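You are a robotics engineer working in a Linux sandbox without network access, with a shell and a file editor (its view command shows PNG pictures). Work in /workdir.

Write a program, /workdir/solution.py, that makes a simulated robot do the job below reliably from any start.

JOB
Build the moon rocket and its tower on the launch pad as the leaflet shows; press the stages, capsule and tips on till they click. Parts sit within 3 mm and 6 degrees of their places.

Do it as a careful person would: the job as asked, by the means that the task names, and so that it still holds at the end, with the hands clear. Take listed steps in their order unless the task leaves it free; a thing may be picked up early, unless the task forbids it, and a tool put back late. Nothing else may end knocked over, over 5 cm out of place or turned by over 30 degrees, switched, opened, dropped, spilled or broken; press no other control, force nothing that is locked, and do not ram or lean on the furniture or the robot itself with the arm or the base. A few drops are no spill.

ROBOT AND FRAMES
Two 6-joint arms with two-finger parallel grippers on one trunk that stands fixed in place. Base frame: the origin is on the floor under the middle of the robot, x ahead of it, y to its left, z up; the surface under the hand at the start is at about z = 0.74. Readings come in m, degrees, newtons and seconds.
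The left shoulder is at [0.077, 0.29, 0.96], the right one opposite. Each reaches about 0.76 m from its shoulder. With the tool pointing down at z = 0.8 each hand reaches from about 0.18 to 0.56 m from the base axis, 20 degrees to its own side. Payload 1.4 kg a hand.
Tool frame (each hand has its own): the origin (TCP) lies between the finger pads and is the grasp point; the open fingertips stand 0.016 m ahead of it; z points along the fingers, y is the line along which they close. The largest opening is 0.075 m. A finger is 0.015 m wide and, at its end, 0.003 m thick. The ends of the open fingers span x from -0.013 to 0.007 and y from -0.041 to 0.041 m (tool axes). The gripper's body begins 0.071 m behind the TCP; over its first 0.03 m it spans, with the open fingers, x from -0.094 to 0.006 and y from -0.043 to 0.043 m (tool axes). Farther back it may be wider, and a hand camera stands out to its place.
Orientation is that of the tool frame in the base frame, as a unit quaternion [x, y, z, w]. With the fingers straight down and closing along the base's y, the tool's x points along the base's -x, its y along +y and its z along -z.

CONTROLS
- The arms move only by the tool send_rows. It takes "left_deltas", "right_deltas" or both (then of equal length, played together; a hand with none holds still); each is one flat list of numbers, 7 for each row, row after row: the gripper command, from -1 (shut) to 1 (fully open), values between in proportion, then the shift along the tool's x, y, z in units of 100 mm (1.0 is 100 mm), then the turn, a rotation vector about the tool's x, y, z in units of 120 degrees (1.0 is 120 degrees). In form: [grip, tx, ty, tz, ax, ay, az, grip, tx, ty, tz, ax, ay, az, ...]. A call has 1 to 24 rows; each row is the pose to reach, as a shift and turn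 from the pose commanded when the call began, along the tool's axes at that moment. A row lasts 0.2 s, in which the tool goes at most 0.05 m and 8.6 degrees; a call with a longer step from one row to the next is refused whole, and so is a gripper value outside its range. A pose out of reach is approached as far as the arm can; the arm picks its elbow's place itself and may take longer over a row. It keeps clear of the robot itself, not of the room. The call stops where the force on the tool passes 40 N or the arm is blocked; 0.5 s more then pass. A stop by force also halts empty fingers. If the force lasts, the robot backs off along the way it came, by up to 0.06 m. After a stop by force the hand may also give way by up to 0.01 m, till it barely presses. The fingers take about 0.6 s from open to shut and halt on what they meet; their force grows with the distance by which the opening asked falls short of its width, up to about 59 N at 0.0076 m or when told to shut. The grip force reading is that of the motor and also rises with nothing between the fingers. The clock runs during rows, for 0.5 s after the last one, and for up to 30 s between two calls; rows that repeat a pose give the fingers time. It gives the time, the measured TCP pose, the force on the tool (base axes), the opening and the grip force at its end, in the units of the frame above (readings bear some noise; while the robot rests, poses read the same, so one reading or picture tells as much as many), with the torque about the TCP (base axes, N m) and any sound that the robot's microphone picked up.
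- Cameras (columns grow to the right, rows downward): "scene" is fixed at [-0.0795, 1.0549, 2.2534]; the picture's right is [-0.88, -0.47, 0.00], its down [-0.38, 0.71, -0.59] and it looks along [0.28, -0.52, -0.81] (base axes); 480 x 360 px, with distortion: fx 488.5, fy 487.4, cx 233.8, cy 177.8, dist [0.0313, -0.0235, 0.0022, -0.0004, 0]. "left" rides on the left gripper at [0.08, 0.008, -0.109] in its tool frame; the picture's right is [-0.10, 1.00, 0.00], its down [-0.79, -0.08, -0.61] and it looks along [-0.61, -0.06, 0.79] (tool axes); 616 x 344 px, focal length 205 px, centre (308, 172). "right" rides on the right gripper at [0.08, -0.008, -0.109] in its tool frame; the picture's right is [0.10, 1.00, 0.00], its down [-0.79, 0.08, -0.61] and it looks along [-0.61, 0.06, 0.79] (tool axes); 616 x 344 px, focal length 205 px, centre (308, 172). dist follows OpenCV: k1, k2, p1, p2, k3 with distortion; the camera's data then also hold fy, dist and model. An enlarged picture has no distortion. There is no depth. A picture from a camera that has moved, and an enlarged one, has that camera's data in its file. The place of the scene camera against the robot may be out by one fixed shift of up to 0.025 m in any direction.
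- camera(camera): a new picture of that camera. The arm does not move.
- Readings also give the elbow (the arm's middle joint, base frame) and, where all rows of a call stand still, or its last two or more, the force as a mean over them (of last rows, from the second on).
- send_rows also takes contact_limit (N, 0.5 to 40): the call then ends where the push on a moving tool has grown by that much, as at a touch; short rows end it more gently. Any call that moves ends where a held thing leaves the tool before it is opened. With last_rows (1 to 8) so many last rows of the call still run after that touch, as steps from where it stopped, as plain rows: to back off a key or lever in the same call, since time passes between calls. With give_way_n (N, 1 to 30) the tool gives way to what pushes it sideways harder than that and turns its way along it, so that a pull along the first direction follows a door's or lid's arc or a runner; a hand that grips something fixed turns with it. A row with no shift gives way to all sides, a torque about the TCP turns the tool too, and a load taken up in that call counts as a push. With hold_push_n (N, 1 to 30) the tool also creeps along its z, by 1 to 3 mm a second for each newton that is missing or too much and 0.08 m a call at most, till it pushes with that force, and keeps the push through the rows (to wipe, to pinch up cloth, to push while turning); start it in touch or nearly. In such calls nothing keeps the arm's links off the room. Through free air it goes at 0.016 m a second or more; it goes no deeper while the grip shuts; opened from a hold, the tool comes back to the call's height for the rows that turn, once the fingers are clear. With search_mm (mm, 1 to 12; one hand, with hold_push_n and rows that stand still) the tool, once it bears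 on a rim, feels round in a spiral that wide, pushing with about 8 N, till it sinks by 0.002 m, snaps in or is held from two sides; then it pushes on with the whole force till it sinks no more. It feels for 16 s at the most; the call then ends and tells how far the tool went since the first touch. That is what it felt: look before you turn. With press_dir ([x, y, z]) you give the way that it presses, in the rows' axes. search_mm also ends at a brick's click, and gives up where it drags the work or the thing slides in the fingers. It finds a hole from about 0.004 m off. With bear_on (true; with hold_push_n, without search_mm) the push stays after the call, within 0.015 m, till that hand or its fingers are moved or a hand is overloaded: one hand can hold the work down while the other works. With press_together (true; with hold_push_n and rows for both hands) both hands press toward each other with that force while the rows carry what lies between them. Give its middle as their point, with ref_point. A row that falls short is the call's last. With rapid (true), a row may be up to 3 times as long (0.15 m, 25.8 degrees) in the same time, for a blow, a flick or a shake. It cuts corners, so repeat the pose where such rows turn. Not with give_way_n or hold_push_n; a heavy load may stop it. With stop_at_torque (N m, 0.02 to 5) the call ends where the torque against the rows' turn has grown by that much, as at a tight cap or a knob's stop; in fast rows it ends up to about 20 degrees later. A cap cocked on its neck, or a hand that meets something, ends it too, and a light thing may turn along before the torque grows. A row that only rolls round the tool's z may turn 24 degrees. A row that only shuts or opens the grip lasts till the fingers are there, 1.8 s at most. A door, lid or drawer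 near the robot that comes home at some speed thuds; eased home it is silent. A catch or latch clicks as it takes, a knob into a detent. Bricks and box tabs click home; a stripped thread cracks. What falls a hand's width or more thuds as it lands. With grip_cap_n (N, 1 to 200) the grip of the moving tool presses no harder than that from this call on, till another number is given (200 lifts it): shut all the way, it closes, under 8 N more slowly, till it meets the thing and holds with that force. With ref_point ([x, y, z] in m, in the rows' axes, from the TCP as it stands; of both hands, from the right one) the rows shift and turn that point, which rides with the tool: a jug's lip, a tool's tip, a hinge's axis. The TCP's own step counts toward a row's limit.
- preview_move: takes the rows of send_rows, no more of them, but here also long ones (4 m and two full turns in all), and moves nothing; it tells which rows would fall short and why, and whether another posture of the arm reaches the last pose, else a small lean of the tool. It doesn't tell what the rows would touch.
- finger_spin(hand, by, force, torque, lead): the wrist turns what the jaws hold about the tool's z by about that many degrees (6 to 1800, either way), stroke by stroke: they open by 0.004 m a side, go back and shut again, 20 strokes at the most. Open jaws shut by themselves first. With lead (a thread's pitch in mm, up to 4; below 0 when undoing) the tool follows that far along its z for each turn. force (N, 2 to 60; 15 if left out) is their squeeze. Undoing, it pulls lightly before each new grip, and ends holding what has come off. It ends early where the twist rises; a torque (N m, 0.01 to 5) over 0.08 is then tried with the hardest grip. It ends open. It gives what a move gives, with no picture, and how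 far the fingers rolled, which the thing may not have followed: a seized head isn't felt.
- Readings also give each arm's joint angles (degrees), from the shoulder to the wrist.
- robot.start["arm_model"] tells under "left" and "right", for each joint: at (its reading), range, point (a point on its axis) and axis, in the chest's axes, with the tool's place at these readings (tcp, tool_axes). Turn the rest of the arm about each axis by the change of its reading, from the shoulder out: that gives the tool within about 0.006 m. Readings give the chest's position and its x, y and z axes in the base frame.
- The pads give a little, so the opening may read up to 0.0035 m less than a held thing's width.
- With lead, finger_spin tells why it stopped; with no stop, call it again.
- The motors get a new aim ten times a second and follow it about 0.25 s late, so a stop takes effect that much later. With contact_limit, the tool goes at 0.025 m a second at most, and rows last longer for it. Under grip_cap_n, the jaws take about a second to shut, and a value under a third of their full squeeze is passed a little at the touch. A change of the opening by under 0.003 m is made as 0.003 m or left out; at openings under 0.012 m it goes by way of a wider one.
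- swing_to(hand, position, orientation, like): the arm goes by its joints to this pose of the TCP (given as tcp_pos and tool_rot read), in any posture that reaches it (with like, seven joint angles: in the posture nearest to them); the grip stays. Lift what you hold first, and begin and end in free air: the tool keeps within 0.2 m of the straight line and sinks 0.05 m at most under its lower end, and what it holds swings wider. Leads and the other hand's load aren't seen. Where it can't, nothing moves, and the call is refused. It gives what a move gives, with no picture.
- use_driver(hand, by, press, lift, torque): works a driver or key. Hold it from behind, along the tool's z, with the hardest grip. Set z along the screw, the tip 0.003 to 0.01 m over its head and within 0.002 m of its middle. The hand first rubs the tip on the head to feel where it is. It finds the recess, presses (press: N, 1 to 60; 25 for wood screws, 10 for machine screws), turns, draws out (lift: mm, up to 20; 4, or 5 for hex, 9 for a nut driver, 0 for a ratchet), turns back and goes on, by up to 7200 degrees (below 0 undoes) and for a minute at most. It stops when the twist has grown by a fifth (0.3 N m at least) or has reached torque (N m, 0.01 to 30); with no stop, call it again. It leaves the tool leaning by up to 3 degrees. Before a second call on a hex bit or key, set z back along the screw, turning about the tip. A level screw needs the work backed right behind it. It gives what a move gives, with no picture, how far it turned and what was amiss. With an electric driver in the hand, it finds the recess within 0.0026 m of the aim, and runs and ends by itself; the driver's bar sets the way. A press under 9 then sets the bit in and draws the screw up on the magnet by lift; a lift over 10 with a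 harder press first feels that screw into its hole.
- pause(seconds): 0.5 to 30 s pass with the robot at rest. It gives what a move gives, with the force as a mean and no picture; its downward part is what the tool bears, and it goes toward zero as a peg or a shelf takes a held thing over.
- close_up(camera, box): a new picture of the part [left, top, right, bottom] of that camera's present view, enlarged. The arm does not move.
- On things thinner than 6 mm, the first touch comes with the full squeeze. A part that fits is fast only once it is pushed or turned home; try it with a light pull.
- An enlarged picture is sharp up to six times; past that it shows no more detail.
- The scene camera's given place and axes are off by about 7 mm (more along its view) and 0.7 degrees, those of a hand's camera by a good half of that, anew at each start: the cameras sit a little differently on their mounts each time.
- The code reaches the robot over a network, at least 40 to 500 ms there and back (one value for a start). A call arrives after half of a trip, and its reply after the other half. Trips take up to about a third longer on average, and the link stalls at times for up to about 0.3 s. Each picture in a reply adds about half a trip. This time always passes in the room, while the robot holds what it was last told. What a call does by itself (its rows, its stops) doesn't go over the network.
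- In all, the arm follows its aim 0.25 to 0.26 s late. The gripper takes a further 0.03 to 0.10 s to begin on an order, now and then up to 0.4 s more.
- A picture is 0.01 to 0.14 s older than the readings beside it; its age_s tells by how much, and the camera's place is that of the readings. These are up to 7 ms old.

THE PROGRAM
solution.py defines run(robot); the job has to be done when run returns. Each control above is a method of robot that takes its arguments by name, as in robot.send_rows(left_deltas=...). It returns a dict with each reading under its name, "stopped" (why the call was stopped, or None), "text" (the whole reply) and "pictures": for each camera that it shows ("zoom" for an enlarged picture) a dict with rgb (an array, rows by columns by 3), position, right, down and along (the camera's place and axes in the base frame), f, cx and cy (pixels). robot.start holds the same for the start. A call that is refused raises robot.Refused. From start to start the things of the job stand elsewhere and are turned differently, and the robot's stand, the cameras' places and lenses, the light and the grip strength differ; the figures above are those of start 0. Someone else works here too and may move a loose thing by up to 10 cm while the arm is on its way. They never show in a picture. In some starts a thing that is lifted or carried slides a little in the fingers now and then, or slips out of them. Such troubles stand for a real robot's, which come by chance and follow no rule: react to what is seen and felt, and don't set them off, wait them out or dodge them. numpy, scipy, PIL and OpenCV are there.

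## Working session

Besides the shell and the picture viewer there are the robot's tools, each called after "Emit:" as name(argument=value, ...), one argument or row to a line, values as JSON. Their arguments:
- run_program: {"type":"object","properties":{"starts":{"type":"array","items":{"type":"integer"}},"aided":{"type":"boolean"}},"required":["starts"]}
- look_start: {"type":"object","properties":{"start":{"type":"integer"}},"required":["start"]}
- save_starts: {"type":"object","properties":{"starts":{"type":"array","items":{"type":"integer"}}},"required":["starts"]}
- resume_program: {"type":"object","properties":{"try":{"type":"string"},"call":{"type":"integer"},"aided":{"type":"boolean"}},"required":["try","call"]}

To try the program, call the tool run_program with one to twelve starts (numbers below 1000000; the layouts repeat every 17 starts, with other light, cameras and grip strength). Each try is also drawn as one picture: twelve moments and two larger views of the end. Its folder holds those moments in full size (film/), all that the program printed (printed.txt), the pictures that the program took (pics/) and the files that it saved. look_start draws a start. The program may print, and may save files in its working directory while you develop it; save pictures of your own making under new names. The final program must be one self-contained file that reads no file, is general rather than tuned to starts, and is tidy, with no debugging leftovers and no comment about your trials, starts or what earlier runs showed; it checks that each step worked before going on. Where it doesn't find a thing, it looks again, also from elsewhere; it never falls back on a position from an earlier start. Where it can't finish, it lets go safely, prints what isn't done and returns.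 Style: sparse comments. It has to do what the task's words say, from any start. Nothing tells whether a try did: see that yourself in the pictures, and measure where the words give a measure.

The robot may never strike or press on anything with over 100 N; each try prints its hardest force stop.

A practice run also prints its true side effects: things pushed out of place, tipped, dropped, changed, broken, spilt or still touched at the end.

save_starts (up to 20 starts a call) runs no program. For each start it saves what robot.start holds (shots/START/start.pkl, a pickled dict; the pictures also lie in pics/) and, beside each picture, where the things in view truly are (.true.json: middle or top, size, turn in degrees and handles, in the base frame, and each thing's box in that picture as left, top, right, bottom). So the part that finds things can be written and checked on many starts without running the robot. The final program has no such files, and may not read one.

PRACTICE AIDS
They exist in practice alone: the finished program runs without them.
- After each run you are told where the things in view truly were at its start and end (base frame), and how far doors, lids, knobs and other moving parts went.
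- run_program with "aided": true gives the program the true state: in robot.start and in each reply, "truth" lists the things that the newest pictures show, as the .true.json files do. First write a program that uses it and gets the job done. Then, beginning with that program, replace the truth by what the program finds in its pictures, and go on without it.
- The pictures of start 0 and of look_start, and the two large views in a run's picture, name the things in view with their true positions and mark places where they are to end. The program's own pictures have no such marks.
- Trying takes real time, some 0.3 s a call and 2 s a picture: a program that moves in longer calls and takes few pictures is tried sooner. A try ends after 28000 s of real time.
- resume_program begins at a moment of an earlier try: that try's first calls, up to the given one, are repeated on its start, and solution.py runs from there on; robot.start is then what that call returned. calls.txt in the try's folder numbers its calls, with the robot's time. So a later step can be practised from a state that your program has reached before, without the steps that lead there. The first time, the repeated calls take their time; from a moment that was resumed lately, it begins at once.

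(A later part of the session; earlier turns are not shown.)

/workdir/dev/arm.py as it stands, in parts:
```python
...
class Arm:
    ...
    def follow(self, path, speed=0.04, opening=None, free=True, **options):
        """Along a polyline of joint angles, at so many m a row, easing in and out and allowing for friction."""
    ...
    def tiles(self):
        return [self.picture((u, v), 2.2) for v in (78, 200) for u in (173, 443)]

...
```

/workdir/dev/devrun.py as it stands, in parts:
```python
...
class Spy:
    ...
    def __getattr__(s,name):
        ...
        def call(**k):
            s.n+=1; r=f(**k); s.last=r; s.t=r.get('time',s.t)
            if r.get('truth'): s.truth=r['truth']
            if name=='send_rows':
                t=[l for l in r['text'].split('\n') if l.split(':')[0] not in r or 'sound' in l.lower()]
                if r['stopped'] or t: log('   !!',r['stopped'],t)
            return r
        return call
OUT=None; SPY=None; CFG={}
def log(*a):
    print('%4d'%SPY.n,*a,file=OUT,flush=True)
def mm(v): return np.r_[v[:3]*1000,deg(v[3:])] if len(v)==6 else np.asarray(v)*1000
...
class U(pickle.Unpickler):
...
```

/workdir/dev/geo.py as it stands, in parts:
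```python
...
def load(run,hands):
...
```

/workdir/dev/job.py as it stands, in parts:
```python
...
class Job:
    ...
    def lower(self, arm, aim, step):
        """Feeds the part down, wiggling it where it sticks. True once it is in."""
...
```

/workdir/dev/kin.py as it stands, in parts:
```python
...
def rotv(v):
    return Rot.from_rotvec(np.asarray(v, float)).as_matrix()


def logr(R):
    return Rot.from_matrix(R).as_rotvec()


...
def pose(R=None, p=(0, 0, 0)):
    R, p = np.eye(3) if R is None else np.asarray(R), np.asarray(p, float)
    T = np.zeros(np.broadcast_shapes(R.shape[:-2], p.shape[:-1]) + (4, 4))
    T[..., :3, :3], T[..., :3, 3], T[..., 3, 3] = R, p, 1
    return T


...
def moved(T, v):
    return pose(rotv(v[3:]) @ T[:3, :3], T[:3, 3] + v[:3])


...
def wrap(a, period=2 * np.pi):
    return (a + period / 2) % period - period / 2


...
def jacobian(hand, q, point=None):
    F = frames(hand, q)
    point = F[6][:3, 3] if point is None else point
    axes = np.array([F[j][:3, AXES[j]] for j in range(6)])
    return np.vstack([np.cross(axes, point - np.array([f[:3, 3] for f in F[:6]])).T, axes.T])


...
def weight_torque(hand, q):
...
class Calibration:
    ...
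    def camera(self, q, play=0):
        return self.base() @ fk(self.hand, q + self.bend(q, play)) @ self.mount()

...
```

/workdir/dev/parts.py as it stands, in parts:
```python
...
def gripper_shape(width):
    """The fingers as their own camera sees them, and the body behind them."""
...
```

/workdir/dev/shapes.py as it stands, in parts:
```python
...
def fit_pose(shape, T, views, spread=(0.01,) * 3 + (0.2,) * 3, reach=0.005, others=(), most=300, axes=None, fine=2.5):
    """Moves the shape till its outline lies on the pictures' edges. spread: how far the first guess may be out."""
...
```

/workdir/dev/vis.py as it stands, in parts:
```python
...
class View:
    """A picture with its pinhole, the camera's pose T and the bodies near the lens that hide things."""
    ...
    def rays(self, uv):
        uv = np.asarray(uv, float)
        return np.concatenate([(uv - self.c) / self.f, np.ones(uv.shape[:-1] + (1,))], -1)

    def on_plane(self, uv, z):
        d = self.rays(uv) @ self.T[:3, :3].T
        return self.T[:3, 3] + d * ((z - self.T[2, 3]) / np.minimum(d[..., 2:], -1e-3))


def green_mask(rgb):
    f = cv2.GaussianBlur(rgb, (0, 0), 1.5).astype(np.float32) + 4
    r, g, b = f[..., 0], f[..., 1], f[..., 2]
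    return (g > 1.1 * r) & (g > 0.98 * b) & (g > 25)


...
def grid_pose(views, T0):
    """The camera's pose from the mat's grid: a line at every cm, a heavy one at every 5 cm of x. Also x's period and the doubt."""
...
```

View /workdir/start0/pics/000_scene.png

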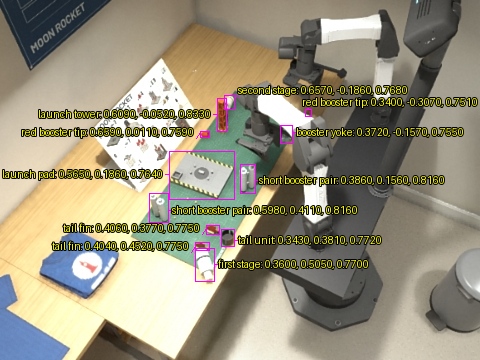

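```bash
cd /workdir; python3 - <<'E'
import json,glob,collections
for s in range(17):
    names=collections.Counter()
    f=glob.glob(f'shots/{s}/pics/*scene*.true.json')
    d=json.load(open(f[0])); th=d if isinstance(d,list) else d.get('things')
    print(s,sorted(collections.Counter(t['name'] for t in th).items()) if s<2 else sorted(set(t['name'] for t in th)-set(['short booster pair','red booster tip','tail fin','tail unit','first stage','second stage','launch pad','launch tower','booster yoke'])))
E
ls runs/021_start4; tail -5 runs/021_start4/calls.txt; grep -n -E "PLAN|LOWER|SETBACK|!!|push" runs/021_start11/trace.txt | tail -50
```

```text
0 [('booster yoke', 1), ('crew capsule', 1), ('first stage', 1), ('launch pad', 1), ('launch tower', 1), ('nose spike', 1), ('red booster tip', 4), ('second stage', 1), ('short booster pair', 2), ('tail fin', 2), ('tail unit', 1)]
1 [('booster yoke', 1), ('crew capsule', 1), ('first stage', 1), ('launch pad', 1), ('launch tower', 1), ('nose spike', 1), ('red booster tip', 4), ('second stage', 1), ('short booster pair', 2), ('tail fin', 2), ('tail unit', 1)]
2 ['crew capsule', 'nose spike']
3 ['crew capsule', 'nose spike']
4 ['crew capsule', 'nose spike']
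5 ['crew capsule', 'nose spike']
6 ['crew capsule', 'nose spike']
7 ['crew capsule', 'nose spike']
8 ['crew capsule', 'nose spike']
9 ['crew capsule', 'nose spike']
10 ['crew capsule', 'nose spike']
11 ['crew capsule', 'nose spike']
12 ['crew capsule', 'nose spike']
13 ['crew capsule', 'nose spike']
14 ['crew capsule', 'nose spike']
15 ['crew capsule', 'nose spike']
16 ['crew capsule', 'nose spike']
calls.txt
ck
film
film.png
log.pkl
ov
pics
printed.txt
solution.py
trace.txt
212 326.6 s send_rows
213 326.9 s close_up
214 331.4 s send_rows
215 335.7 s send_rows
216 335.9 s camera
30:  86   push err [-0.   0.   0.2 -0.   0.   0. ] F [-2.7  1.7  1.3] w 43.0 [0. 0. 2.]
34:  89 PLAN t128 cpu21 fin [370.2 360.  748. ] left cost 1.2 w4 tilt -8->-8 seat H[-0.   4.2 41.8]
62: 111 LOWER fin True [ 1.1 -0.6  2.3 -0.1 -0.1 -0.1]
64: 113   push err [-0.   0.1  0.2  0.1  0.  -0.1] F [-1.7  0.8  5.8] w 3.2 [-0. -0. -4.]
65: 114   push err [ 0.8 -0.3  1.4 -0.  -0.1 -0. ] F [-1.3  1.   1. ] w 3.2 [0. 0. 2.]
69: 117 PLAN t169 cpu22 fin [370.3 435.2 748. ] left cost 2.4 w4 tilt -15->-15 rest [380. -20. 748.] 0 H[-0.  -4.5 49.5]
90: 135 PLAN t201 cpu22 fin [378.9 -18.5 748. ] right cost 1.3 w4 tilt -45->-46 seat H[-0.  18.9 29.5]
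118: 157 LOWER fin True [-0.5 -0.7  3.8 -0.3  0.1 -0.2]
120: 159   push err [ 0.  -0.7 -0.9 -0.1 -0.3 -0.2] F [-1.2  1.3  6.3] w 3.2 [-0. -0. -4.]
121: 160   push err [ 1.5  0.1  1.6  0.1 -0.7 -0.2] F [-0.8 -1.6  0.4] w 3.2 [0. 0. 2.]
125: 163 PLAN t248 cpu23 booster pair [555.1 307.2 748. ] left cost 1.2 w25 tilt -30->-30 seat H[ -0.   13.1 104.7]
151: 183 LOWER booster pair True [ 0.1 -0.2  5.8 -0.3  0.1 -0.1]
153: 185   push err [ 0.   0.5 -0.9 -0.2  0.1 -0.1] F [-0.8 -0.3  6.3] w 24.2 [-0. -0. -4.]
154: 186   push err [ 0.4 -0.1  0.6 -0.  -0.1  0. ] F [-0.7  1.2 -0.1] w 24.2 [0. 0. 2.]
158: 189 PLAN t293 cpu24 booster pair [414.3 512.8 740. ] left cost 1.1 w25 tilt -15->-15 seat H[ -0.   19.5 105.5]
185: 211   push err [ 0.2  0.1 -6.2  0.1  0.2 -0.3] F [-0.7 -0.3  1.1] w 24.2 [ 0.   0.  -2.5]
186: 211 LOWER booster pair True [-0.1  0.1 -0.1  0.1  0.2 -0.3]
188: 213   push err [ 0.   0.1 -1.1  0.  -0.  -0.2] F [-0.3  0.8  5. ] w 23.9 [-0. -0. -4.]
189: 214   push err [ 0.2  0.   0.7  0.  -0.1 -0.1] F [-0.6  0.7  0.9] w 23.9 [0. 0. 2.]
193: 217 PLAN t336 cpu25 first stage [556.8 495.6 770.1] left cost 2.8 w44 tilt -38->52 rest [380. -20. 748.] 0 H[ 4.2  0.  79.4]
214: 236 PLAN t373 cpu26 first stage [380.2 -21.6 748. ] left cost 1.4 w24 tilt -23->-23 seat H[ -3.2   0.  104.2]
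240: 256 LOWER first stage True [-0.1  1.   2.5  0.2  0.1  0. ]
242: 258   push err [-0.3  0.1 -0.8  0.2  0.1 -0. ] F [ 1.  -0.9  6.5] w 23.0 [-0. -0. -4.]
243: 259   push err [-0.5  0.  -1.9  0.1  0.2 -0. ] F [ 0.3 -0.3  8.6] w 23.0 [-0. -0. -8.]
244: 260   push err [-0.6  0.1 -3.1  0.2  0.4 -0. ] F [-1.1  0.  12.2] w 23.0 [ -0.  -0. -12.]
245: 261   push err [-1.4  0.2 -4.8  0.2  0.6 -0. ] F [-0.3  0.2 17.6] w 23.0 [ -0.  -0. -16.]
246: 262   push err [-3.6  0.8 -6.8  0.4  1.1 -0.1] F [ 1.   0.9 20.4] w 23.0 [ -0.  -0. -20.]
247: 263   push err [-4.5  1.2 -8.2  0.5  1.4 -0. ] F [-0.1  0.6 23.7] w 23.0 [ -0.  -0. -24.]
248: 264   push err [ -5.7   1.5 -13.1   0.6   2.   -0. ] F [ 1.3  0.2 26.4] w 23.0 [ -0.  -0. -28.]
249: 265   push err [ -6.2   1.6 -14.1   0.7   2.2  -0. ] F [ 0.4  0.7 29.8] w 23.0 [ -0.  -0. -32.]
250: 266   push err [ 5.9 -1.7 11.5 -0.7 -2.   0. ] F [-1.7  1.1  6. ] w 23.0 [0. 0. 2.]
254: 269 PLAN t427 cpu26 yoke [316.2  40.1 748.2] left cost 2.1 w44 tilt 7->8 seat H[ 0.4  0.  22. ]
282: 291 LOWER yoke True [-0.2 -0.6  2.8 -0.2  0.  -0.1]
284: 293   push err [-0.5  0.7 -1.6  0.2  0.2 -0.1] F [-0.2  0.5  6.2] w 43.0 [-0. -0. -4.]
285: 294   push err [ 0.  -0.8  0.5 -0.3  0.  -0. ] F [-1.2 -0.1 -0.9] w 43.0 [0. 0. 2.]
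289: 297 PLAN t469 cpu29 booster tip [334.5 -71.  762.8] right cost 4.0 w25 tilt -49->38 rest [330. -80. 748.] 0 H[ 8.1  0.  18.5]
311: 316 PLAN t506 cpu30 booster tip [328.  -81.2 748. ] left cost 1.9 w25 tilt -15->-16 seat H[-4.3  0.  23.3]
336: 336 LOWER booster tip True [-1.  -0.9  3.  -0.1  0.1 -0.1]
338: 338   push err [-0.   0.3  0.6  0.  -0.1  0.1] F [0.6 0.6 6.1] w 23.7 [-0. -0. -4.]
339: 339   push err [-0.2  0.3 -0.4  0.  -0.   0.1] F [ 0.3  0.5 10.9] w 23.7 [-0. -0. -8.]
340: 340   push err [-0.3  0.3 -1.5  0.1  0.1  0.1] F [-0.9 -0.2 13. ] w 23.7 [ -0.  -0. -12.]
341: 341   push err [-0.8  0.2 -2.3  0.   0.3  0.1] F [ 0.  -0.6 17.3] w 23.7 [ -0.  -0. -16.]
342: 342   push err [-1.4  0.1 -3.3  0.1  0.5  0.1] F [-1.5 -0.2 20.5] w 23.7 [ -0.  -0. -20.]
343: 343   push err [-3.4  0.8 -7.3  0.3  1.4  0.1] F [ 0.3 -0.2 23.4] w 23.7 [ -0.  -0. -24.]
344: 344   push err [ -5.1   1.2 -12.3   0.5   2.2   0.1] F [ 1.4 -0.7 25.9] w 23.9 [ -0.  -0. -28.]
345: 345   push err [ -6.4   1.5 -16.9   0.7   2.8   0.1] F [ 1.3  0.  28.3] w 23.9 [ -0.  -0. -32.]
346: 346   push err [ 6.1 -1.6 10.2 -0.6 -2.2  0. ] F [ 0.6 -0.1  6.4] w 23.9 [0. 0. 2.]
350: 349 PLAN t562 cpu35 booster tip [ 587.  -147.8  762.8] right cost 5.7 w25 tilt -19->-11 rest [367.2 -30.  762.8] 101 H[13.  0.  8.]
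372: 368 PLAN t600 cpu38 booster tip [367.  -30.1 762.8] left cost 4.1 w25 tilt -49->53 seat H[ 8.1  0.  18.5]
387: 381 SETBACK the fingers closed beside the booster tip
```

```bash
cd /workdir; python3 - <<'E'
import re
p='dev/devrun.py'; s=open(p).read()
s=s.replace("""                t=[l for l in r['text'].split('\\n') if l.split(':')[0] not in r or 'sound' in l.lower()]
""","""                t=[l for l in r['text'].split('\\n') if not l.startswith(('left_','right_','time','chest','left ','right '))]
                if not hasattr(Spy,'once'): Spy.once=1; log('   KEYS',list(r),repr(r['text']))
""")
open(p,'w').write(s)
E
echo '{"steps":6,"resume":"/workdir/runs/021_start11/ck/236.pkl"}' > dev/cfg.json; ls runs/021_start11/ck; sed -n 230,240p runs/021_start11/calls.txt
```

```text
117.pkl
135.pkl
163.pkl
189.pkl
217.pkl
236.pkl
269.pkl
297.pkl
316.pkl
349.pkl
368.pkl
63.pkl
89.pkl
230 363.7 s send_rows
231 364.0 s close_up
232 364.5 s close_up
233 367.0 s send_rows
234 368.8 s send_rows
235 370.4 s send_rows
236 372.6 s send_rows
237 378.4 s send_rows
238 378.6 s close_up
239 379.1 s close_up
240 381.0 s send_rows
```

Emit:
resume_program(
  try="021_start11",
  call=236,
  aided=true,
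)

```text
start 11: the program ran to its end; ended at 426 s after 32 calls; force stops 0; side effects: none; picture: runs/022_start11/film.png
truly, at the start (base frame, m): launch pad middle [0.488, 0.153, 0.764], turned -91.0 degrees; tail unit middle [0.336, 0.255, 0.772], turned -133.0 degrees; tail fin middle [0.372, 0.36, 0.775], turned -90.0 degrees; short booster pair middle [0.557, 0.307, 0.816], turned 23.0 degrees; tail fin middle [0.372, 0.435, 0.775], turned -90.0 degrees; short booster pair middle [0.416, 0.512, 0.808], turned 89.0 degrees; booster yoke middle [0.318, 0.04, 0.755], turned -149.0 degrees; launch tower middle [0.562, -0.075, 0.833], turned -90.0 degrees; first stage middle [0.505, 0.484, 0.77], turned -77.0 degrees; red booster tip middle [0.331, -0.087, 0.759], turned -137.0 degrees; red booster tip middle [0.356, -0.147, 0.759], turned 80.0 degrees; red booster tip middle [0.455, -0.282, 0.759], turned -12.0 degrees; red booster tip middle [0.573, -0.142, 0.759], turned 110.0 degrees; second stage middle [0.522, -0.212, 0.768], turned 139.0 degrees; crew capsule middle [0.439, -0.134, 0.765], turned 169.0 degrees; nose spike middle [0.512, -0.094, 0.755], turned 16.0 degrees
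truly, at the end (base frame, m): launch pad middle [0.488, 0.153, 0.764], turned -91.0 degrees; tail unit middle [0.488, 0.153, 0.79], turned -92.0 degrees; tail fin middle [0.525, 0.152, 0.794], turned -92.0 degrees; short booster pair middle [0.487, 0.117, 0.834], turned 89.0 degrees; tail fin middle [0.452, 0.154, 0.794], turned 88.0 degrees; short booster pair middle [0.489, 0.189, 0.834], turned 89.0 degrees; booster yoke middle [0.318, 0.04, 0.755], turned -149.0 degrees; launch tower middle [0.562, -0.075, 0.833], turned -90.0 degrees; first stage middle [0.488, 0.153, 0.859], turned -144.0 degrees; red booster tip middle [0.331, -0.087, 0.759], turned -137.0 degrees; red booster tip middle [0.356, -0.147, 0.759], turned 80.0 degrees; red booster tip middle [0.455, -0.282, 0.759], turned -12.0 degrees; red booster tip middle [0.573, -0.142, 0.759], turned 110.0 degrees; second stage middle [0.522, -0.212, 0.768], turned 139.0 degrees; crew capsule middle [0.439, -0.134, 0.765], turned 169.0 degrees; nose spike middle [0.512, -0.094, 0.755], turned 16.0 degrees
```

```bash
cd /workdir; cat runs/022_start11/trace.txt | cut -c1-900
```

```text
 236 PLAN t0 cpu2 first stage [380.2 -21.6 748. ] left cost 1.4 w24 tilt -23->-23 seat H[ -3.2   0.  104.2]
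 237    KEYS ['stopped', 'text', 'time', 'left_tcp_pos', 'left_tool_rot', 'left_contact_force', 'left_ft_torque', 'left_width', 'left_gripper_force', 'left_joint angles', 'left_elbow', 'right_tcp_pos', 'right_tool_rot', 'right_contact_force', 'right_ft_torque', 'right_width', 'right_gripper_force', 'right_joint angles', 'right_elbow', "left joints allow a turn about the tool's z of", 'chest position', 'chest axes', 'truth', 'pictures'] "time: 378.4\nleft_tcp_pos: [0.3643, -0.0163, 0.9026]\nleft_tool_rot: [0.382, 0.897, -0.092, 0.202]\nleft_contact_force: [0.4, -1.1, 0.8]\nleft_ft_torque: [0.03, 0.02, -0.03]\nleft_width: 0.0437\nleft_gripper_force: 0.1\nleft_joint angles: [45.8, 24.6, 0.0, 93.3, 36.5, 89.3, 0.0]\nleft_elbow: [0.1509, 0.2068, 1.1999]\nright_tcp_pos: [0.2918, -0.3491, 1.0081]\nright_tool_rot: [0.101, 0.96, -0.029, 0.259]\nright_contact_force: [-0.8, 0.6, 0.2]\nright_ft_torq
 237   go left [-46.  25.  93.  36.   1.   0.]
 238   cal n19 [-0.2  0.  -0.2  0.   0.  -0. ]
 239   fit measure first stage sc 0.71 n 245 d [ 1.5 -0.2  1.  -0.3 -0.2  1.9] sd [0.2 0.2 0.4] true [ 1.2 -0.2 -1. ] y-157.0 t0
 240   line err [-1.5  1.2 -0.9  0.1  0.2  0.2] F [-0.6  0.7  0.4] w 43.7
 241   fit measure first stage sc 0.71 n 243 d [-1.9  0.3 -1.2  0.  -0.1  0. ] sd [0.2 0.2 0.4] true [ 3.2 -0.5  0.2] y-157.0 t0
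 242   line err [ 0.7  1.1 -0.6  0.1 -0.1  0.2] F [-0.3  0.2  1.4] w 43.7
 243   line err [-0.4 -0.7 -0.4 -0.   0.1 -0.1] F [-1.   2.2  0.6] w 43.7
 243   settle err [-0.4 -0.7 -0.4 -0.   0.1 -0.1] F [-1.   2.2  0.6] w 43.7
 244   grip 0.0 -> 23.0 f 30.6
 245   line err [ 0.7  1.4 -1.6  0.4  0.2 -0.1] F [ 1.3 -0.7 -0.8] w 23.0
 246   line err [-0.3 -1.  -1.8 -0.   0.3  0.1] F [ 0.5  1.2 -2.1] w 23.0
 247   fit check_hold first stage sc 0.75 n 246 d [ 0.6  0.3  0.   0.6 -0.3 -0. ] sd [0.2 0.2 0.4] true [ 2.   0.5 -0.1] y-157.0 t1
 247 seat
 248   go left [-19.  28.  61.  66.   6.  13.]
 249   cal n20 [ 0.3  0.1  0.   0.  -0.   0. ]
 249   fit sight_pad group sc 0.57 n 378 d [-2.1 -0.3  0.7 -0.   0.2 -0.4] sd [0.2 0.2 0.4] 
 250   fit check_hold first stage sc 0.74 n 245 d [ 0.4 -0.2 -0.5  0.1  0.3  0. ] sd [0.2 0.2 0.3] true [2.5 0.8 1.2] y-143.0 t1
 251   line err [ 0.2 -0.6 -1.3  0.1  0.2  0.1] F [-1.8  0.  -2.2] w 23.0
 251   settle err [ 0.2 -0.6 -1.3  0.1  0.2  0.1] F [-1.8  0.  -2.2] w 23.0
 252   line err [-0.9  0.2 -0.6 -0.3  0.1 -0.2] F [ 0.2 -0.6 -0.1] w 23.0
 253   fit check_hold first stage sc 0.70 n 202 d [ 0.1 -0.5 -0.5 -0.   0.5 -0. ] sd [0.3 0.3 0.5] true [2.  0.7 0.9] y-144.0 t0
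 253   fit sight_host tail unit sc 0.68 n 41 d [ 1.6 -0.5  0.1  0.   0.1 -0.2] sd [0.3 0.4 0.4] true [ 2.4  0.7 -0.6] y-91.0 t0
 254   line err [-1.3  0.5 -1.3  0.1  0.6  0.1] F [-0.5  0.3  0.3] w 23.0
 255   line err [ 0.  -0.5 -2.9  0.2  0.1  0. ] F [0.6 0.2 0.4] w 23.0
 255 LOWER first stage True [-0.3 -0.1  0.8  0.2  0.1  0. ]
 256   line err [ 0.9  0.1  1.4 -0.  -0.2 -0.1] F [ 1.  -0.2  0.5] w 23.0
 257   push err [ 0.4 -0.1 -1.2  0.  -0.  -0.1] F [-0.4  0.1  6.7] w 23.0 [-0. -0. -4.]
 258   push err [-0.1  0.1 -2.2  0.1  0.1 -0.1] F [ 0.  -0.4  8.4] w 23.0 [-0. -0. -8.]
 259   push err [-0.2  0.2 -3.3  0.1  0.2 -0.1] F [ 0.4 -0.2 13.2] w 23.0 [ -0.  -0. -12.]
 260   push err [-0.5  0.4 -4.4  0.3  0.7 -0.1] F [ 0.3 -0.7 16.4] w 23.0 [ -0.  -0. -16.]
 261    !! None ['heard: snap']
 261   push err [-2.4  0.9 -6.5  0.4  1.1  0. ] F [ 0.7 -0.5 19.3] w 23.0 [ -0.  -0. -20.]
 262   push err [-3.7  1.3 -8.6  0.5  1.4  0. ] F [ 0.5  0.4 23.8] w 23.0 [ -0.  -0. -24.]
 263   push err [ -4.7   1.8 -13.8   0.8   2.1   0. ] F [ 1.1 -0.6 25.7] w 23.0 [ -0.  -0. -28.]
 264   push err [ -5.    1.9 -14.5   0.8   2.2   0. ] F [ 1.3 -0.1 29.9] w 23.0 [ -0.  -0. -32.]
 265   push err [ 6.2 -2.1 11.7 -0.7 -2.   0. ] F [-2.8  0.3  5.3] w 23.0 [0. 0. 2.]
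 266   grip 37.0 -> 36.8 f 0.0
 267   line err [ 1.1 -1.3  0.  -0.1 -0.4  0.3] F [ 1.4 -1.4 -0.1] w 36.8
 268   fit seat first stage sc 0.72 n 210 d [ 1.1  0.2 -1.1 -0.2  0.4 -0. ] sd [0.3 0.3 0.5] true [1.8 0.5 0.5] y-144.0 t0
 268 END t425 cpu3
```

```bash
cd /workdir; ls runs/021_start2/ck; tail -12 runs/021_start2/trace.txt | cut -c1-200; tail -22 runs/021_start11/trace.txt | cut -c1-160
cat > solution.py <<'E'
import sys
sys.path.insert(0,'/workdir/dev')
import devrun
from devrun import log,mm
from job import *
def main(robot,job,cfg):
    arm=job.arms[0]
    for q in ([-22,30,75,72,-6,-21],[-22,40,60,72,-6,-21],[-22,45,50,72,-6,-21],[-22,50,42,72,-6,-21],[-22,55,35,72,-6,-21],[-22,58,30,72,-6,-21],[-22,55,35,72,-6,-21],[-22,45,50,72,-6,-21]):
        arm.follow([rad(q)])
        vs=arm.tiles(); f=grid_pose(vs,vs[0].T)
        log('Q',deg(arm.q),deg(arm.aim),f and mm(np.r_[wrap(gap(vs[0].T,f[0])[:2],0.01),gap(vs[0].T,f[0])[2:]]),arm.force)
    arm.follow([rad([-40,10,100,40,0,0])])
    rng=np.random.default_rng(0); out=[]
    for k in range(150):
        q=rad([rng.uniform(-85,-40),rng.uniform(10,55),rng.uniform(90,135),rng.uniform(-30,70),rng.uniform(-60,30),rng.uniform(-100,100)])
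        if not 0.76<fk('left',q)[2,3]<0.95: continue
        D=inv(fk('left',arm.aim))@fk('left',np.linspace(arm.aim,q,7)[1:])
        rows=np.c_[np.ones(len(D)),D[:,:3,3]/0.1,deg(logr(D[:,:3,:3]))/120]
        r=robot.preview_move(left_deltas=rows.ravel().tolist())
        out.append((q,r['text']))
        if len(out)<12: log(deg(q),r['text'][:400])
    import pickle; pickle.dump(out,open('prev.pkl','wb'))
def run(robot): devrun.run(robot,main)
E
echo '{"resume":"/workdir/runs/021_start2/ck/63.pkl"}' > dev/cfg.json; sed -i '/KEYS/d' dev/devrun.py
```

```text
63.pkl
91.pkl
  File "/workdir/dev/job.py", line 280, in do
    self.seat(step, move)
    ~~~~~~~~~^^^^^^^^^^^^
  File "/workdir/dev/devrun.py", line 36, in g
    r=f(*a,**k)
  File "/workdir/dev/job.py", line 242, in seat
    goal = self.sight_pad(arm) @ step.seat @ spin
           ~~~~~~~~~~~~~~^^^^^
  File "/workdir/dev/job.py", line 202, in sight_pad
    raise Setback('the pad is not where it was')
job.Setback: the pad is not where it was
 104 END t130 cpu27
 376   line err [14.2  0.7 24.5 -2.2 -3.3  2.2] F [-0.9  1.8  0.8] w 44.9
 377   line err [15.8  3.1 24.3 -1.9 -3.   2.4] F [-0.2  0.7  1.1] w 44.9
 378   line err [15.2  4.1 23.8 -1.5 -2.7  2.4] F [-1.2  0.9  1. ] w 44.9
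 378   settle err [15.2  4.1 23.8 -1.5 -2.7  2.4] F [-1.2  0.9  1. ] w 44.9
 379   grip 0.0 -> 0.0 f 35.4
 380   grip 35.0 -> 35.0 f 0.1
 381   line err [22.7  5.7 21.8 -2.6 -3.8  3.3] F [ 0.7 -0.3 -0.6] w 35.0
 381 SETBACK the fingers closed beside the booster tip
Traceback (most recent call last):
  File "/workdir/dev/devrun.py", line 81, in run
    try: main(SPY,job,CFG)
         ~~~~^^^^^^^^^^^^^
  File "solution.py", line 10, in main
    if not job.do(step): print('no plan',step.kind.name); return
           ~~~~~~^^^^^^
  File "/workdir/dev/job.py", line 278, in do
    self.pick(thing, move)
    ~~~~~~~~~^^^^^^^^^^^^^
  File "/workdir/dev/job.py", line 154, in pick
    raise Setback('the fingers closed beside the ' + kind.name)
job.Setback: the fingers closed beside the booster tip
 381 END t631 cpu38
```

Emit:
resume_program(
  try="021_start2",
  call=63,
)

```text
start 2: the program ran to its end; ended at 81 s after 133 calls; force stops 0; side effects: none; picture: runs/023_start2/film.png
truly, at the start (base frame, m): launch pad middle [0.48, 0.104, 0.764], turned -90.0 degrees; tail unit middle [0.364, 0.014, 0.772], turned 73.0 degrees; tail fin middle [0.379, 0.363, 0.775], turned -90.0 degrees; short booster pair middle [0.317, 0.294, 0.816], turned -52.0 degrees; tail fin middle [0.379, 0.438, 0.775], turned -90.0 degrees; short booster pair middle [0.596, 0.469, 0.816], turned 175.0 degrees; booster yoke middle [0.347, -0.302, 0.754], turned -45.0 degrees; launch tower middle [0.57, -0.071, 0.833], turned -90.0 degrees; first stage middle [0.379, 0.494, 0.77], turned 56.0 degrees; red booster tip middle [0.279, -0.045, 0.751], turned 144.0 degrees; red booster tip middle [0.437, -0.028, 0.759], turned 114.0 degrees; red booster tip middle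 [0.457, -0.155, 0.759], turned -95.0 degrees; red booster tip middle [0.569, -0.169, 0.759], turned -38.0 degrees; second stage middle [0.601, 0.124, 0.768], turned 31.0 degrees; crew capsule middle [0.362, -0.184, 0.765], turned -149.0 degrees; nose spike middle [0.455, -0.074, 0.755], turned 2.0 degrees
truly, at the end (base frame, m): launch pad middle [0.48, 0.104, 0.764], turned -90.0 degrees; tail unit middle [0.364, 0.014, 0.772], turned 73.0 degrees; tail fin middle [0.379, 0.363, 0.775], turned -90.0 degrees; short booster pair middle [0.317, 0.294, 0.816], turned -52.0 degrees; tail fin middle [0.379, 0.438, 0.775], turned -90.0 degrees; short booster pair middle [0.596, 0.469, 0.816], turned 175.0 degrees; booster yoke middle [0.347, -0.302, 0.754], turned -45.0 degrees; launch tower middle [0.57, -0.071, 0.833], turned -90.0 degrees; first stage middle [0.379, 0.494, 0.77], turned 56.0 degrees; red booster tip middle [0.279, -0.045, 0.751], turned 144.0 degrees; red booster tip middle [0.437, -0.028, 0.759], turned 114.0 degrees; red booster tip middle [0.457, -0.155, 0.759], turned -95.0 degrees; red booster tip middle [0.569, -0.169, 0.759], turned -38.0 degrees; second stage middle [0.601, 0.124, 0.768], turned 31.0 degrees; crew capsule middle [0.362, -0.184, 0.765], turned -149.0 degrees; nose spike middle [0.455, -0.074, 0.755], turned 2.0 degrees
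```

```bash
cd /workdir; cat runs/023_start2/trace.txt | cut -c1-520; grep -n -B12 "sight_pad" runs/021_start2/trace.txt | tail -32 | cut -c1-170
```

```text
  68 Q [-21.9  30.1  75.3  71.9  -5.7 -20.9] [-22.3  30.7  74.4  72.4  -6.4 -21.3] [-1.  -0.   0.1 -0.1 -0.1 -0. ] [-2.9  1.2 -1.3]
  73 Q [-22.1  40.1  59.8  72.7  -5.9 -21.1] [-22.3  40.7  59.4  72.4  -6.4 -21.4] [-1.6  0.1  0.2 -0.1 -0.   0. ] [-3.3  1.3 -1.6]
  78 Q [-21.9  45.4  49.2  72.4  -5.9 -21.2] [-21.7  45.7  49.5  71.4  -6.5 -20.6] [-2.4  0.3 -0.4 -0.1 -0.1 -0.1] [-3.9  1.5 -0.3]
  83 Q [-22.1  50.6  40.6  72.8  -5.8 -21. ] [-22.3  50.6  41.7  71.3  -6.5 -20.6] [-3.9  0.6 -1.2 -0.1 -0.2 -0.1] [-3.8  1.6 -1.3]
  88 Q [-21.9  54.6  34.4  72.1  -5.9 -21. ] [-21.7  55.4  35.1  71.1  -6.5 -20.6] [ 4.6  1.  -1.8 -0.1 -0.2 -0.1] [ 0.5 -0.1  1.6]
  93 Q [-22.2  57.   31.4  71.1  -6.3 -21. ] [-22.2  58.6  30.2  71.2  -6.5 -20.8] [ 2.3  2.1 -3.  -0.1 -0.1 -0. ] [-2.6  0.6 -0.6]
  98 Q [-21.9  54.3  38.   70.8  -5.9 -21. ] [-21.6  54.2  35.6  72.4  -5.6 -20.8] None [-2.   0.2 -1.6]
 103 Q [-22.1  45.3  51.1  72.   -6.1 -20.8] [-22.3  44.3  49.8  72.7  -6.4 -20.8] None [-1.9  1.2 -1.7]
 105 [-57.7  42.8 114.5  63.5  13.4 -99.5] left hand would fall short: row 4, 5, 6 (row 4: the arm would meet the robot's body; short by 0.008 m and 3.0 degrees; no clear posture reaches the last pose from here)
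 106 [-46.4  11.5 122.8 -12.4  17.7   8.3] every row is in reach
 107 [-57.3  27.3 134.9  68.1   1.7  30.1] left hand would fall short: row 4, 5, 6 (row 4: the arm would meet the robot's body; short by 0.043 m and 11.0 degrees; no clear posture reaches the last pose from here)
 108 [-54.   27.5  96.1  42.1 -12.7 -38. ] every row is in reach
 109 [-58.3  25.2 107.6  59.  -39.6  24.6] every row is in reach
 110 [-69.9  16.8 110.3  49.6 -39.2 -89.6] every row is in reach
 111 [-42.3  30.7 124.1  19.7 -12.4  57.2] every row is in reach
 112 [-66.3  43.1 122.   63.2 -49.7  45.8] left hand would fall short: row 6 (row 6: the arm would meet the robot's body; short by 0.01 m and 20.0 degrees; no clear posture reaches the last pose from here; it does with the tool turned by [-8.0, 18.0, 23.0] degrees about the base axes)
 113 [-83.2  42.9 117.6 -27.2   4.7 -96.8] left hand would fall short: row 5, 6 (row 5: the arm would meet the robot's body; short by 0.058 m and 10.0 degrees; no clear posture reaches the last pose from here)
 114 [-50.9  33.1 131.8 -23.4  15.7 -86.7] every row is in reach
 115 [-48.6  35.2 103.   11.3  13.6  25.3] every row is in reach
 196 END t76 cpu3
18-  78   cal n8 [-0.3  0.  -0.   0.  -0.   0. ]
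19:  78   fit sight_pad group sc 0.80 n 448 d [ 0.4 -0.8  2.4 -0.   0.1 -0. ] sd [0.1 0.1 0.2] 
--
40-  95   line err [-1.3 -0.8 -0.5 -0.2  0.2  0. ] F [ 0.1 -0.3  0.6] w 24.1
41-  96   fit measure fin sc 0.62 n 74 d [ 0.1 -0.4 -0.  -0.  -0.1 -0. ] sd [0.4 0.2 0.6] true [ 7.6  3.  -0.4] y-90.0 t0
42-  97   line err [ 1.8  1.   1.7  0.  -0.2  0.1] F [-1.1  0.3  1.1] w 24.1
43-  98   line err [-1.  -0.6 -1.  -0.   0.2 -0.2] F [0.4 0.6 1.1] w 24.1
44-  98   settle err [-1.  -0.6 -1.  -0.   0.2 -0.2] F [0.4 0.6 1.1] w 24.1
45-  99   grip 0.0 -> 3.4 f 31.4
46- 100   line err [ 0.1  0.2  0.8  0.1 -0.1  0.2] F [ 0.2 -0.9 -1.4] w 3.4
47- 101   line err [ 0.5  0.2  0.9  0.2 -0.1  0.4] F [-0.3 -1.4 -1.2] w 3.4
48- 102   fit check_hold fin sc 0.52 n 73 d [-1.7  0.  -1.2  0.5  1.   0.2] sd [0.6 0.1 0.9] true [ 9.5  2.5 -1.3] y-90.0 t4
49- 102 seat
50- 103   go left [-22.  63.  36.  72.  -6. -21.]
51- 104   cal n9 [0. 0. 0. 0. 0. 0.]
52: 104   fit sight_pad group sc 0.20 n 439 d [-0.9  0.5  1.6 -0.5  0.   1.3] sd [0.3 0.1 0.4] 
--
55-  File "/workdir/dev/devrun.py", line 81, in run
56-    try: main(SPY,job,CFG)
57-         ~~~~^^^^^^^^^^^^^
58-  File "solution.py", line 10, in main
59-    if not job.do(step): print('no plan',step.kind.name); return
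60-           ~~~~~~^^^^^^
61-  File "/workdir/dev/job.py", line 280, in do
62-    self.seat(step, move)
63-    ~~~~~~~~~^^^^^^^^^^^^
64-  File "/workdir/dev/devrun.py", line 36, in g
65-    r=f(*a,**k)
66-  File "/workdir/dev/job.py", line 242, in seat
67:    goal = self.sight_pad(arm) @ step.seat @ spin
68-           ~~~~~~~~~~~~~~^^^^^
69:  File "/workdir/dev/job.py", line 202, in sight_pad
```

```bash
cd /workdir; ls runs/023_start2/pics | head -80 | tr '\n' ' '; cat mont.py; sed -n 64,104p runs/023_start2/calls.txt | tr '\n' ';'
```

```text
075_zoom.json 075_zoom.png 076_zoom.json 076_zoom.png 077_zoom.json 077_zoom.png 078_zoom.json 078_zoom.png 080_zoom.json 080_zoom.png 081_zoom.json 081_zoom.png 082_zoom.json 082_zoom.png 083_zoom.json 083_zoom.png 085_zoom.json 085_zoom.png 086_zoom.json 086_zoom.png 087_zoom.json 087_zoom.png 088_zoom.json 088_zoom.png 091_zoom.json 091_zoom.png 092_zoom.json 092_zoom.png 093_zoom.json 093_zoom.png 094_zoom.json 094_zoom.png 096_zoom.json 096_zoom.png 097_zoom.json 097_zoom.png 098_zoom.json 098_zoom.png 099_zoom.json 099_zoom.png 101_zoom.json 101_zoom.png 102_zoom.json 102_zoom.png 103_zoom.json 103_zoom.png 104_zoom.json 104_zoom.png 106_zoom.json 106_zoom.png 108_zoom.json 108_zoom.png 109_zoom.json 109_zoom.png 110_zoom.json 110_zoom.png 112_zoom.json 112_zoom.png 113_zoom.json 113_zoom.png 114_zoom.json 114_zoom.png 115_zoom.json 115_zoom.png import sys,cv2,numpy as np
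def mont(files,out,cols=3,scale=1.0,label=True):
    ims=[cv2.imread(f) if isinstance(f,str) else f for f in files]
    ims=[cv2.resize(i,None,fx=scale,fy=scale,interpolation=cv2.INTER_AREA if scale<1 else cv2.INTER_CUBIC) if scale!=1 else i for i in ims]
    h=max(i.shape[0] for i in ims); w=max(i.shape[1] for i in ims)
    rows=(len(ims)+cols-1)//cols
    M=np.zeros((rows*h,cols*w,3),np.uint8)
    for k,i in enumerate(ims):
        r,c=divmod(k,cols); M[r*h:r*h+i.shape[0],c*w:c*w+i.shape[1]]=i
        if label and isinstance(files[k],str): cv2.putText(M,files[k].split('/')[-1][:-4],(c*w+3,r*h+14),0,0.45,(0,255,255),1)
    cv2.imwrite(out,M)
if __name__=='__main__':
    mont(sys.argv[4:],sys.argv[1],int(sys.argv[2]),float(sys.argv[3]))
64 60.4 s send_rows;65 60.5 s close_up;66 60.6 s close_up;67 60.7 s close_up;68 60.8 s close_up;69 62.4 s send_rows;70 62.4 s close_up;71 62.5 s close_up;72 62.6 s close_up;73 62.8 s close_up;74 64.0 s send_rows;75 64.1 s close_up;76 64.2 s close_up;77 64.3 s close_up;78 64.4 s close_up;79 65.7 s send_rows;80 65.8 s close_up;81 65.9 s close_up;82 66.0 s close_up;83 66.1 s close_up;84 67.4 s send_rows;85 67.4 s close_up;86 67.5 s close_up;87 67.6 s close_up;88 67.7 s close_up;89 69.0 s send_rows;90 69.1 s close_up;91 69.2 s close_up;92 69.3 s close_up;93 69.4 s close_up;94 70.7 s send_rows;95 70.7 s close_up;96 70.8 s close_up;97 70.9 s close_up;98 71.0 s close_up;99 72.6 s send_rows;100 72.7 s close_up;101 72.8 s close_up;102 72.9 s close_up;103 73.0 s close_up;104 75.6 s send_rows;
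```

```bash
cd /workdir/runs/023_start2/pics; python3 /workdir/mont.py /workdir/pics/a.png 2 0.7 076_zoom.png 101_zoom.png 086_zoom.png 096_zoom.png 077_zoom.png 102_zoom.png; cat 076_zoom.json 101_zoom.json | tr -d ' \n'
```

```text
{"position":[0.3201,0.1608,1.0429],"right":[0.1082,0.9908,0.0815],"down":[0.7336,-0.1349,0.6661],"along":[0.671,-0.0123,-0.7413],"f":450.7,"cx":11.1,"cy":378.3,"age_s":0.022}{"position":[0.4384,0.1115,1.0039],"right":[0.0961,0.9954,0.0055],"down":[0.5117,-0.0541,0.8574],"along":[0.8538,-0.0796,-0.5146],"f":450.7,"cx":604.9,"cy":378.3,"age_s":0.033}
```

View /workdir/pics/a.png

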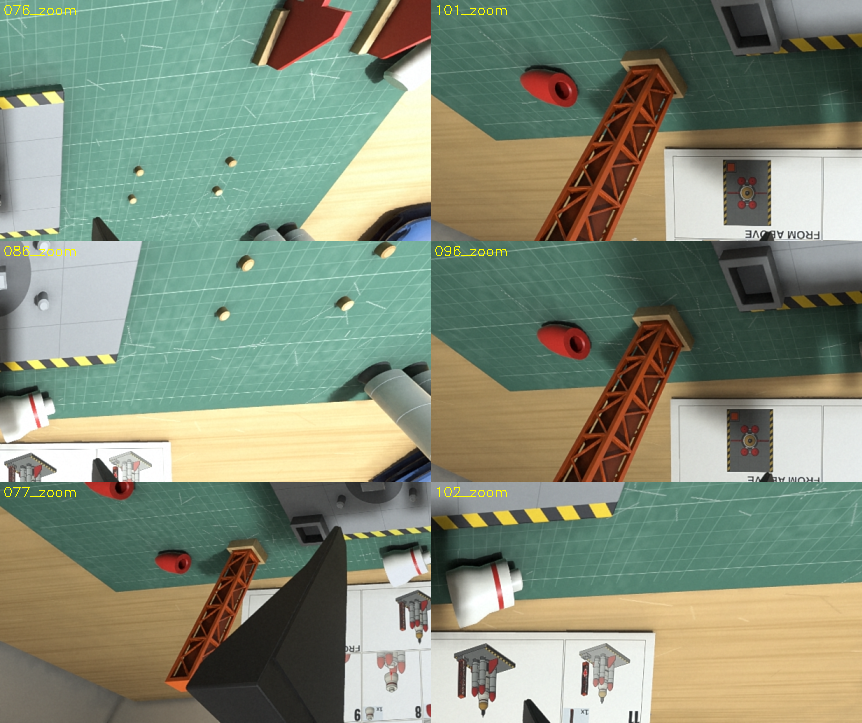

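```bash
cd /workdir/runs/023_start2/pics; python3 /workdir/mont.py /workdir/pics/a.png 2 0.7 085_zoom.png 112_zoom.png 086_zoom.png 113_zoom.png 088_zoom.png 115_zoom.png; cat 085_zoom.json 112_zoom.json | tr -d ' \n'
```

```text
{"position":[0.3938,0.1313,1.0291],"right":[0.0921,0.9952,0.0346],"down":[0.6122,-0.084,0.7863],"along":[0.7853,-0.0512,-0.617],"f":450.7,"cx":604.9,"cy":378.3,"age_s":0.021}{"position":[0.39,0.1325,1.0235],"right":[0.103,0.9935,0.049],"down":[0.6296,-0.1032,0.7701],"along":[0.7701,-0.0485,-0.636],"f":450.7,"cx":604.9,"cy":378.3,"age_s":0.041}
```

View /workdir/pics/a.png

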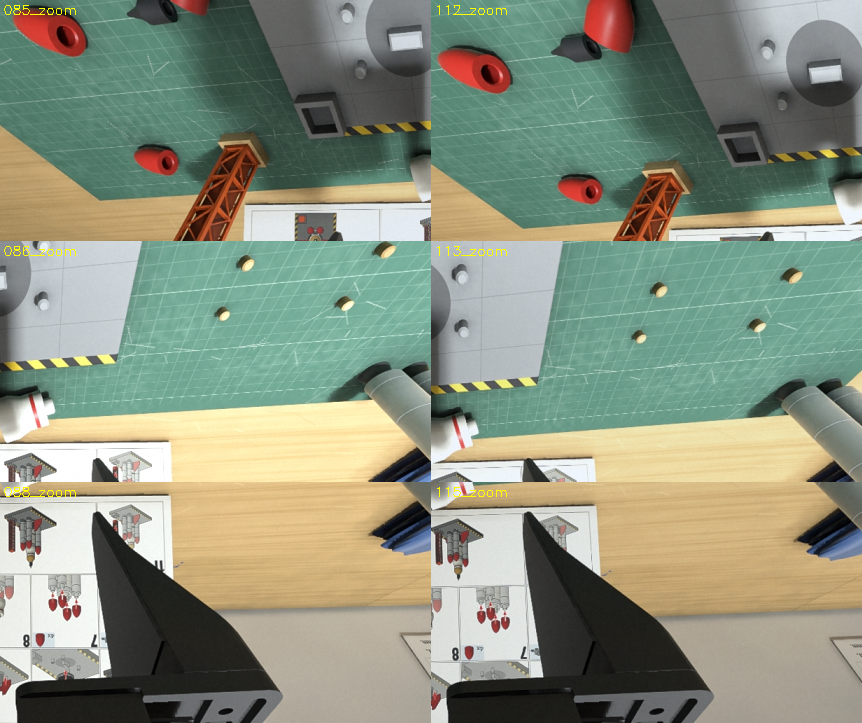

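```bash
cd /workdir/dev; cat > t17.py <<'E'
import devrun,json,sys
from devrun import *
job=U(open('/workdir/runs/021_start2/ck/63.pkl','rb')).load(); arm=job.arms[0]
D='/workdir/runs/023_start2/pics/'
def pic(n):
    d=json.load(open(D+'%03d_zoom.json'%n)); d['rgb']=cv2.imread(D+'%03d_zoom.png'%n)[:,:,::-1]; return d
Q=[[-21.9,30.1,75.3,71.9,-5.7,-20.9],[-22.1,40.1,59.8,72.7,-5.9,-21.1],[-21.9,45.4,49.2,72.4,-5.9,-21.2],[-22.1,50.6,40.6,72.8,-5.8,-21],[-21.9,54.6,34.4,72.1,-5.9,-21],[-22.2,57,31.4,71.1,-6.3,-21],[-21.9,54.3,38,70.8,-5.9,-21],[-22.1,45.3,51.1,72,-6.1,-20.8]]
N=[[75,76,77,78],[80,81,82,83],[85,86,87,88],[91,92,93,94],[96,97,98,99],[101,102,103,104],[106,108,109,110],[112,113,114,115]]
print(deg(arm.cal.p[6:12]),arm.cal.p[:3]*1000,deg(arm.cal.p[3:6]),deg(arm.cal.p[18:24])*10,deg(arm.cal.p[24:30])*10)
for q,ns in zip(Q,N):
    q=rad(q); C=arm.cal.camera(q); ps=[pic(n) for n in ns]
    print('read',[np.round(p['position'],4).tolist() for p in ps[::3]],[p['age_s'] for p in ps])
    for e in (0,4,-4):
        C0=arm.cal.camera(q+rad([0,0,e,0,0,0])); vs=[View(p,C0,arm.cast) for p in ps]
        f=grid_pose(vs,C0)
        if f:
            g=gap(C,f[0]); g[1]=wrap(g[1],0.01); g[0]=wrap(g[0],f[1])
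            print(e,mm(g),f[1],deg(np.linalg.solve(jacobian('left',q,C[:3,3]),g)),'tau',weight_torque('left',q)); break
E
python3 t17.py
```

```text
[ 0.   0.1 -0.4 -5.2  1.2 -0.6] [-32.4  -1.4   0.1] [ 0.2 -0.9  0.2] [0.  0.5 0.4 2.7 7.  4.3] [-1.8 -0.3 -0.5 -0.5 -0.5 -0.4]
read [[0.3201, 0.1608, 1.0429], [0.3201, 0.1608, 1.0429]] [0.046, 0.022, 0.022, 0.021]
0 [-0.7  0.6  0.4 -0.2 -0.1  0.1] 0.05 [ 0.1 -0.3  0.4 -0.2  0.1  0. ] tau [ 0.   9.7  5.3  0.   0.  -0. ]
read [[0.3649, 0.1413, 1.0317], [0.3649, 0.1413, 1.0317]] [0.033, 0.043, 0.042, 0.042]
0 [-1.1  0.9  0.2 -0.2 -0.1  0.1] 0.05 [ 0.1 -0.5  0.8 -0.4  0.1 -0. ] tau [ 0.  11.1  5.5  0.1  0.  -0. ]
read [[0.3938, 0.1313, 1.0291], [0.3938, 0.1314, 1.0292]] [0.021, 0.021, 0.054, 0.054]
0 [-2.9 -0.1 -0.2 -0.1 -0.1 -0.1] 0.05 [-0.1 -1.1  1.9 -1.   0.1 -0. ] tau [ 0.  11.8  5.6  0.3  0.  -0. ]
read [[0.413, 0.1218, 1.0217], [0.413, 0.1218, 1.0218]] [0.033, 0.042, 0.042, 0.042]
0 [-3.7  1.6 -1.2 -0.1 -0.1  0.1] 0.05 [ 0.  -2.2  4.2 -2.2  0.  -0. ] tau [ 0.  12.4  5.6  0.4  0.   0. ]
read [[0.4294, 0.117, 1.0127], [0.4295, 0.117, 1.0127]] [0.031, 0.031, 0.054, 0.03]
0 [-5.8  0.7 -1.8 -0.1 -0.1 -0.2] 0.05 [-0.2 -3.7  7.4 -3.8  0.1 -0. ] tau [ 0.  12.8  5.6  0.5  0.   0. ]
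read [[0.4384, 0.1115, 1.0039], [0.4384, 0.1113, 1.0041]] [0.033, 0.042, 0.032, 0.032]
0 [-7.3  3.6 -3.  -0.1  0.   0.1] 0.05 [ 0.1 -6.3 12.8 -6.5  0.1 -0.1] tau [ 0.  13.   5.7  0.5  0.   0. ]
read [[0.4266, 0.1183, 1.0019], [0.4271, 0.1181, 1.0032]] [0.021, 0.054, 0.054, 0.03]
read [[0.39, 0.1325, 1.0235], [0.3906, 0.1325, 1.0239]] [0.041, 0.051, 0.051, 0.051]
```

```bash
cd /workdir/dev; cat >> t17.py <<'E'
print('----')
def rel(a,b,Ca):
    sift=cv2.SIFT_create(contrastThreshold=0.01); W=[];R=[]
    for na in N[a]:
        va=View(pic(na),Ca,arm.cast); ka,da=sift.detectAndCompute(va.rgb,None)
        for nb in N[b]:
            vb=View(pic(nb),Ca,arm.cast); kb,db=sift.detectAndCompute(vb.rgb,None)
            for m,n in cv2.BFMatcher().knnMatch(da,db,k=2):
                if m.distance<0.7*n.distance and green_mask(va.rgb)[int(ka[m.queryIdx].pt[1]),int(ka[m.queryIdx].pt[0])]:
                    W.append(va.on_plane(ka[m.queryIdx].pt,MAT_Z)); R.append(vb.rays(kb[m.trainIdx].pt)[:2])
    ok,r,t,inl=cv2.solvePnPRansac(np.array(W),np.array(R),np.eye(3),None,reprojectionError=0.003,iterationsCount=2000)
    return inv(pose(rotv(r.ravel()),t.ravel())),len(inl),len(W)
for a,b in ((2,7),(4,6),(2,3)):
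    q=rad(Q[a]); C=arm.cal.camera(q); Ca=grid_pose([View(pic(n),C,arm.cast) for n in N[a]],C)[0]; g=gap(C,Ca); g[1]=wrap(g[1],0.01); g[0]=wrap(g[0],0.05); Ca=moved(C,g)
    Cb,n,m=rel(a,b,Ca); q=rad(Q[b]); C=arm.cal.camera(q); g=gap(C,Cb)
    print(a,b,n,m,mm(g),deg(np.linalg.solve(jacobian('left',q,C[:3,3]),g)))
E
python3 t17.py | sed -n '/----/,$p'
```

```text
----
2 7 7 223 [ 454.6  -39.1 -152.7    9.2  101.9   -0.6] [  22.   237.4 -336.1  194.7   33.8   16.2]
4 6 6 145 [ 7.9e+13  3.0e+13  9.2e+11  5.9e+01 -1.0e+02  1.4e+02] [ 6.6e+12  3.2e+13 -6.0e+13  2.7e+13  1.9e+12  6.3e+12]Traceback (most recent call last):
  File "/workdir/dev/t17.py", line 33, in <module>
    Cb,n,m=rel(a,b,Ca); q=rad(Q[b]); C=arm.cal.camera(q); g=gap(C,Cb)
           ~~~^^^^^^^^
  File "/workdir/dev/t17.py", line 30, in rel
    return inv(pose(rotv(r.ravel()),t.ravel())),len(inl),len(W)
                                                ~~~^^^^^
TypeError: object of type 'NoneType' has no len()
```

```bash
cd /workdir/dev; sed -i '/^print(.----.)/,$d' t17.py; cat >> t17.py <<'E'
print('----')
for b in (2,4,6,7):
    q=rad(Q[b]); C=arm.cal.camera(q); ps=[pic(n) for n in N[b]]; out=[]
    for j in (1,2,3):
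        for e in (-6,-4,-2,0,2,4,6):
            C0=arm.cal.camera(q+rad(e)*np.eye(6)[j]); vs=[View(p,C0,arm.cast) for p in ps]
            for v in vs: v.near=[(gripper_shape(0.075),C0@inv(arm.eye),-0.0015)]
            f=fit_pose(PAD.shape,job.pad.T,vs,(0.02,)*3+(0.1,)*3,0.012); f=fit_pose(PAD.shape,f.T,vs,(0.02,)*3+(0.1,)*3,0.005)
            out.append((f.score,job.pad.T@inv(f.T)@C0))
    s,Cb=max(out,key=lambda o:o[0]); g=gap(C,Cb)
    f=grid_pose([View(p,Cb,arm.cast) for p in ps],Cb)
    print(b,'%.2f'%s,mm(g),deg(np.linalg.solve(jacobian('left',q,C[:3,3]),g)),f and mm(gap(C,f[0])))
E
python3 t17.py | sed -n '/----/,$p'
```

```text
----
2 0.84 [-3.5  0.7 -3.2 -0.2 -0.2 -0.3] [-0.1 -1.7  3.6 -2.2  0.2  0.1] [-52.9 -10.1  -0.2  -0.1  -0.1  -0.1]
4 0.84 [-5.3  1.8 -4.  -0.2  0.  -0.4] [-0.1 -3.9  8.3 -4.5  0.3  0.2] [-5.8  0.7 -1.8 -0.1 -0.1 -0.2]
6 0.62 [-4.6  3.3 -4.7  0.1  0.2 -1. ] [-0.1 -2.7  6.2 -3.4  0.3  0.9] None
7 0.51 [-3.8 -0.7 -7.1  1.4  0.6 -0.4] [-0.6 -0.3  2.4 -1.  -1.1  0.1] None
```

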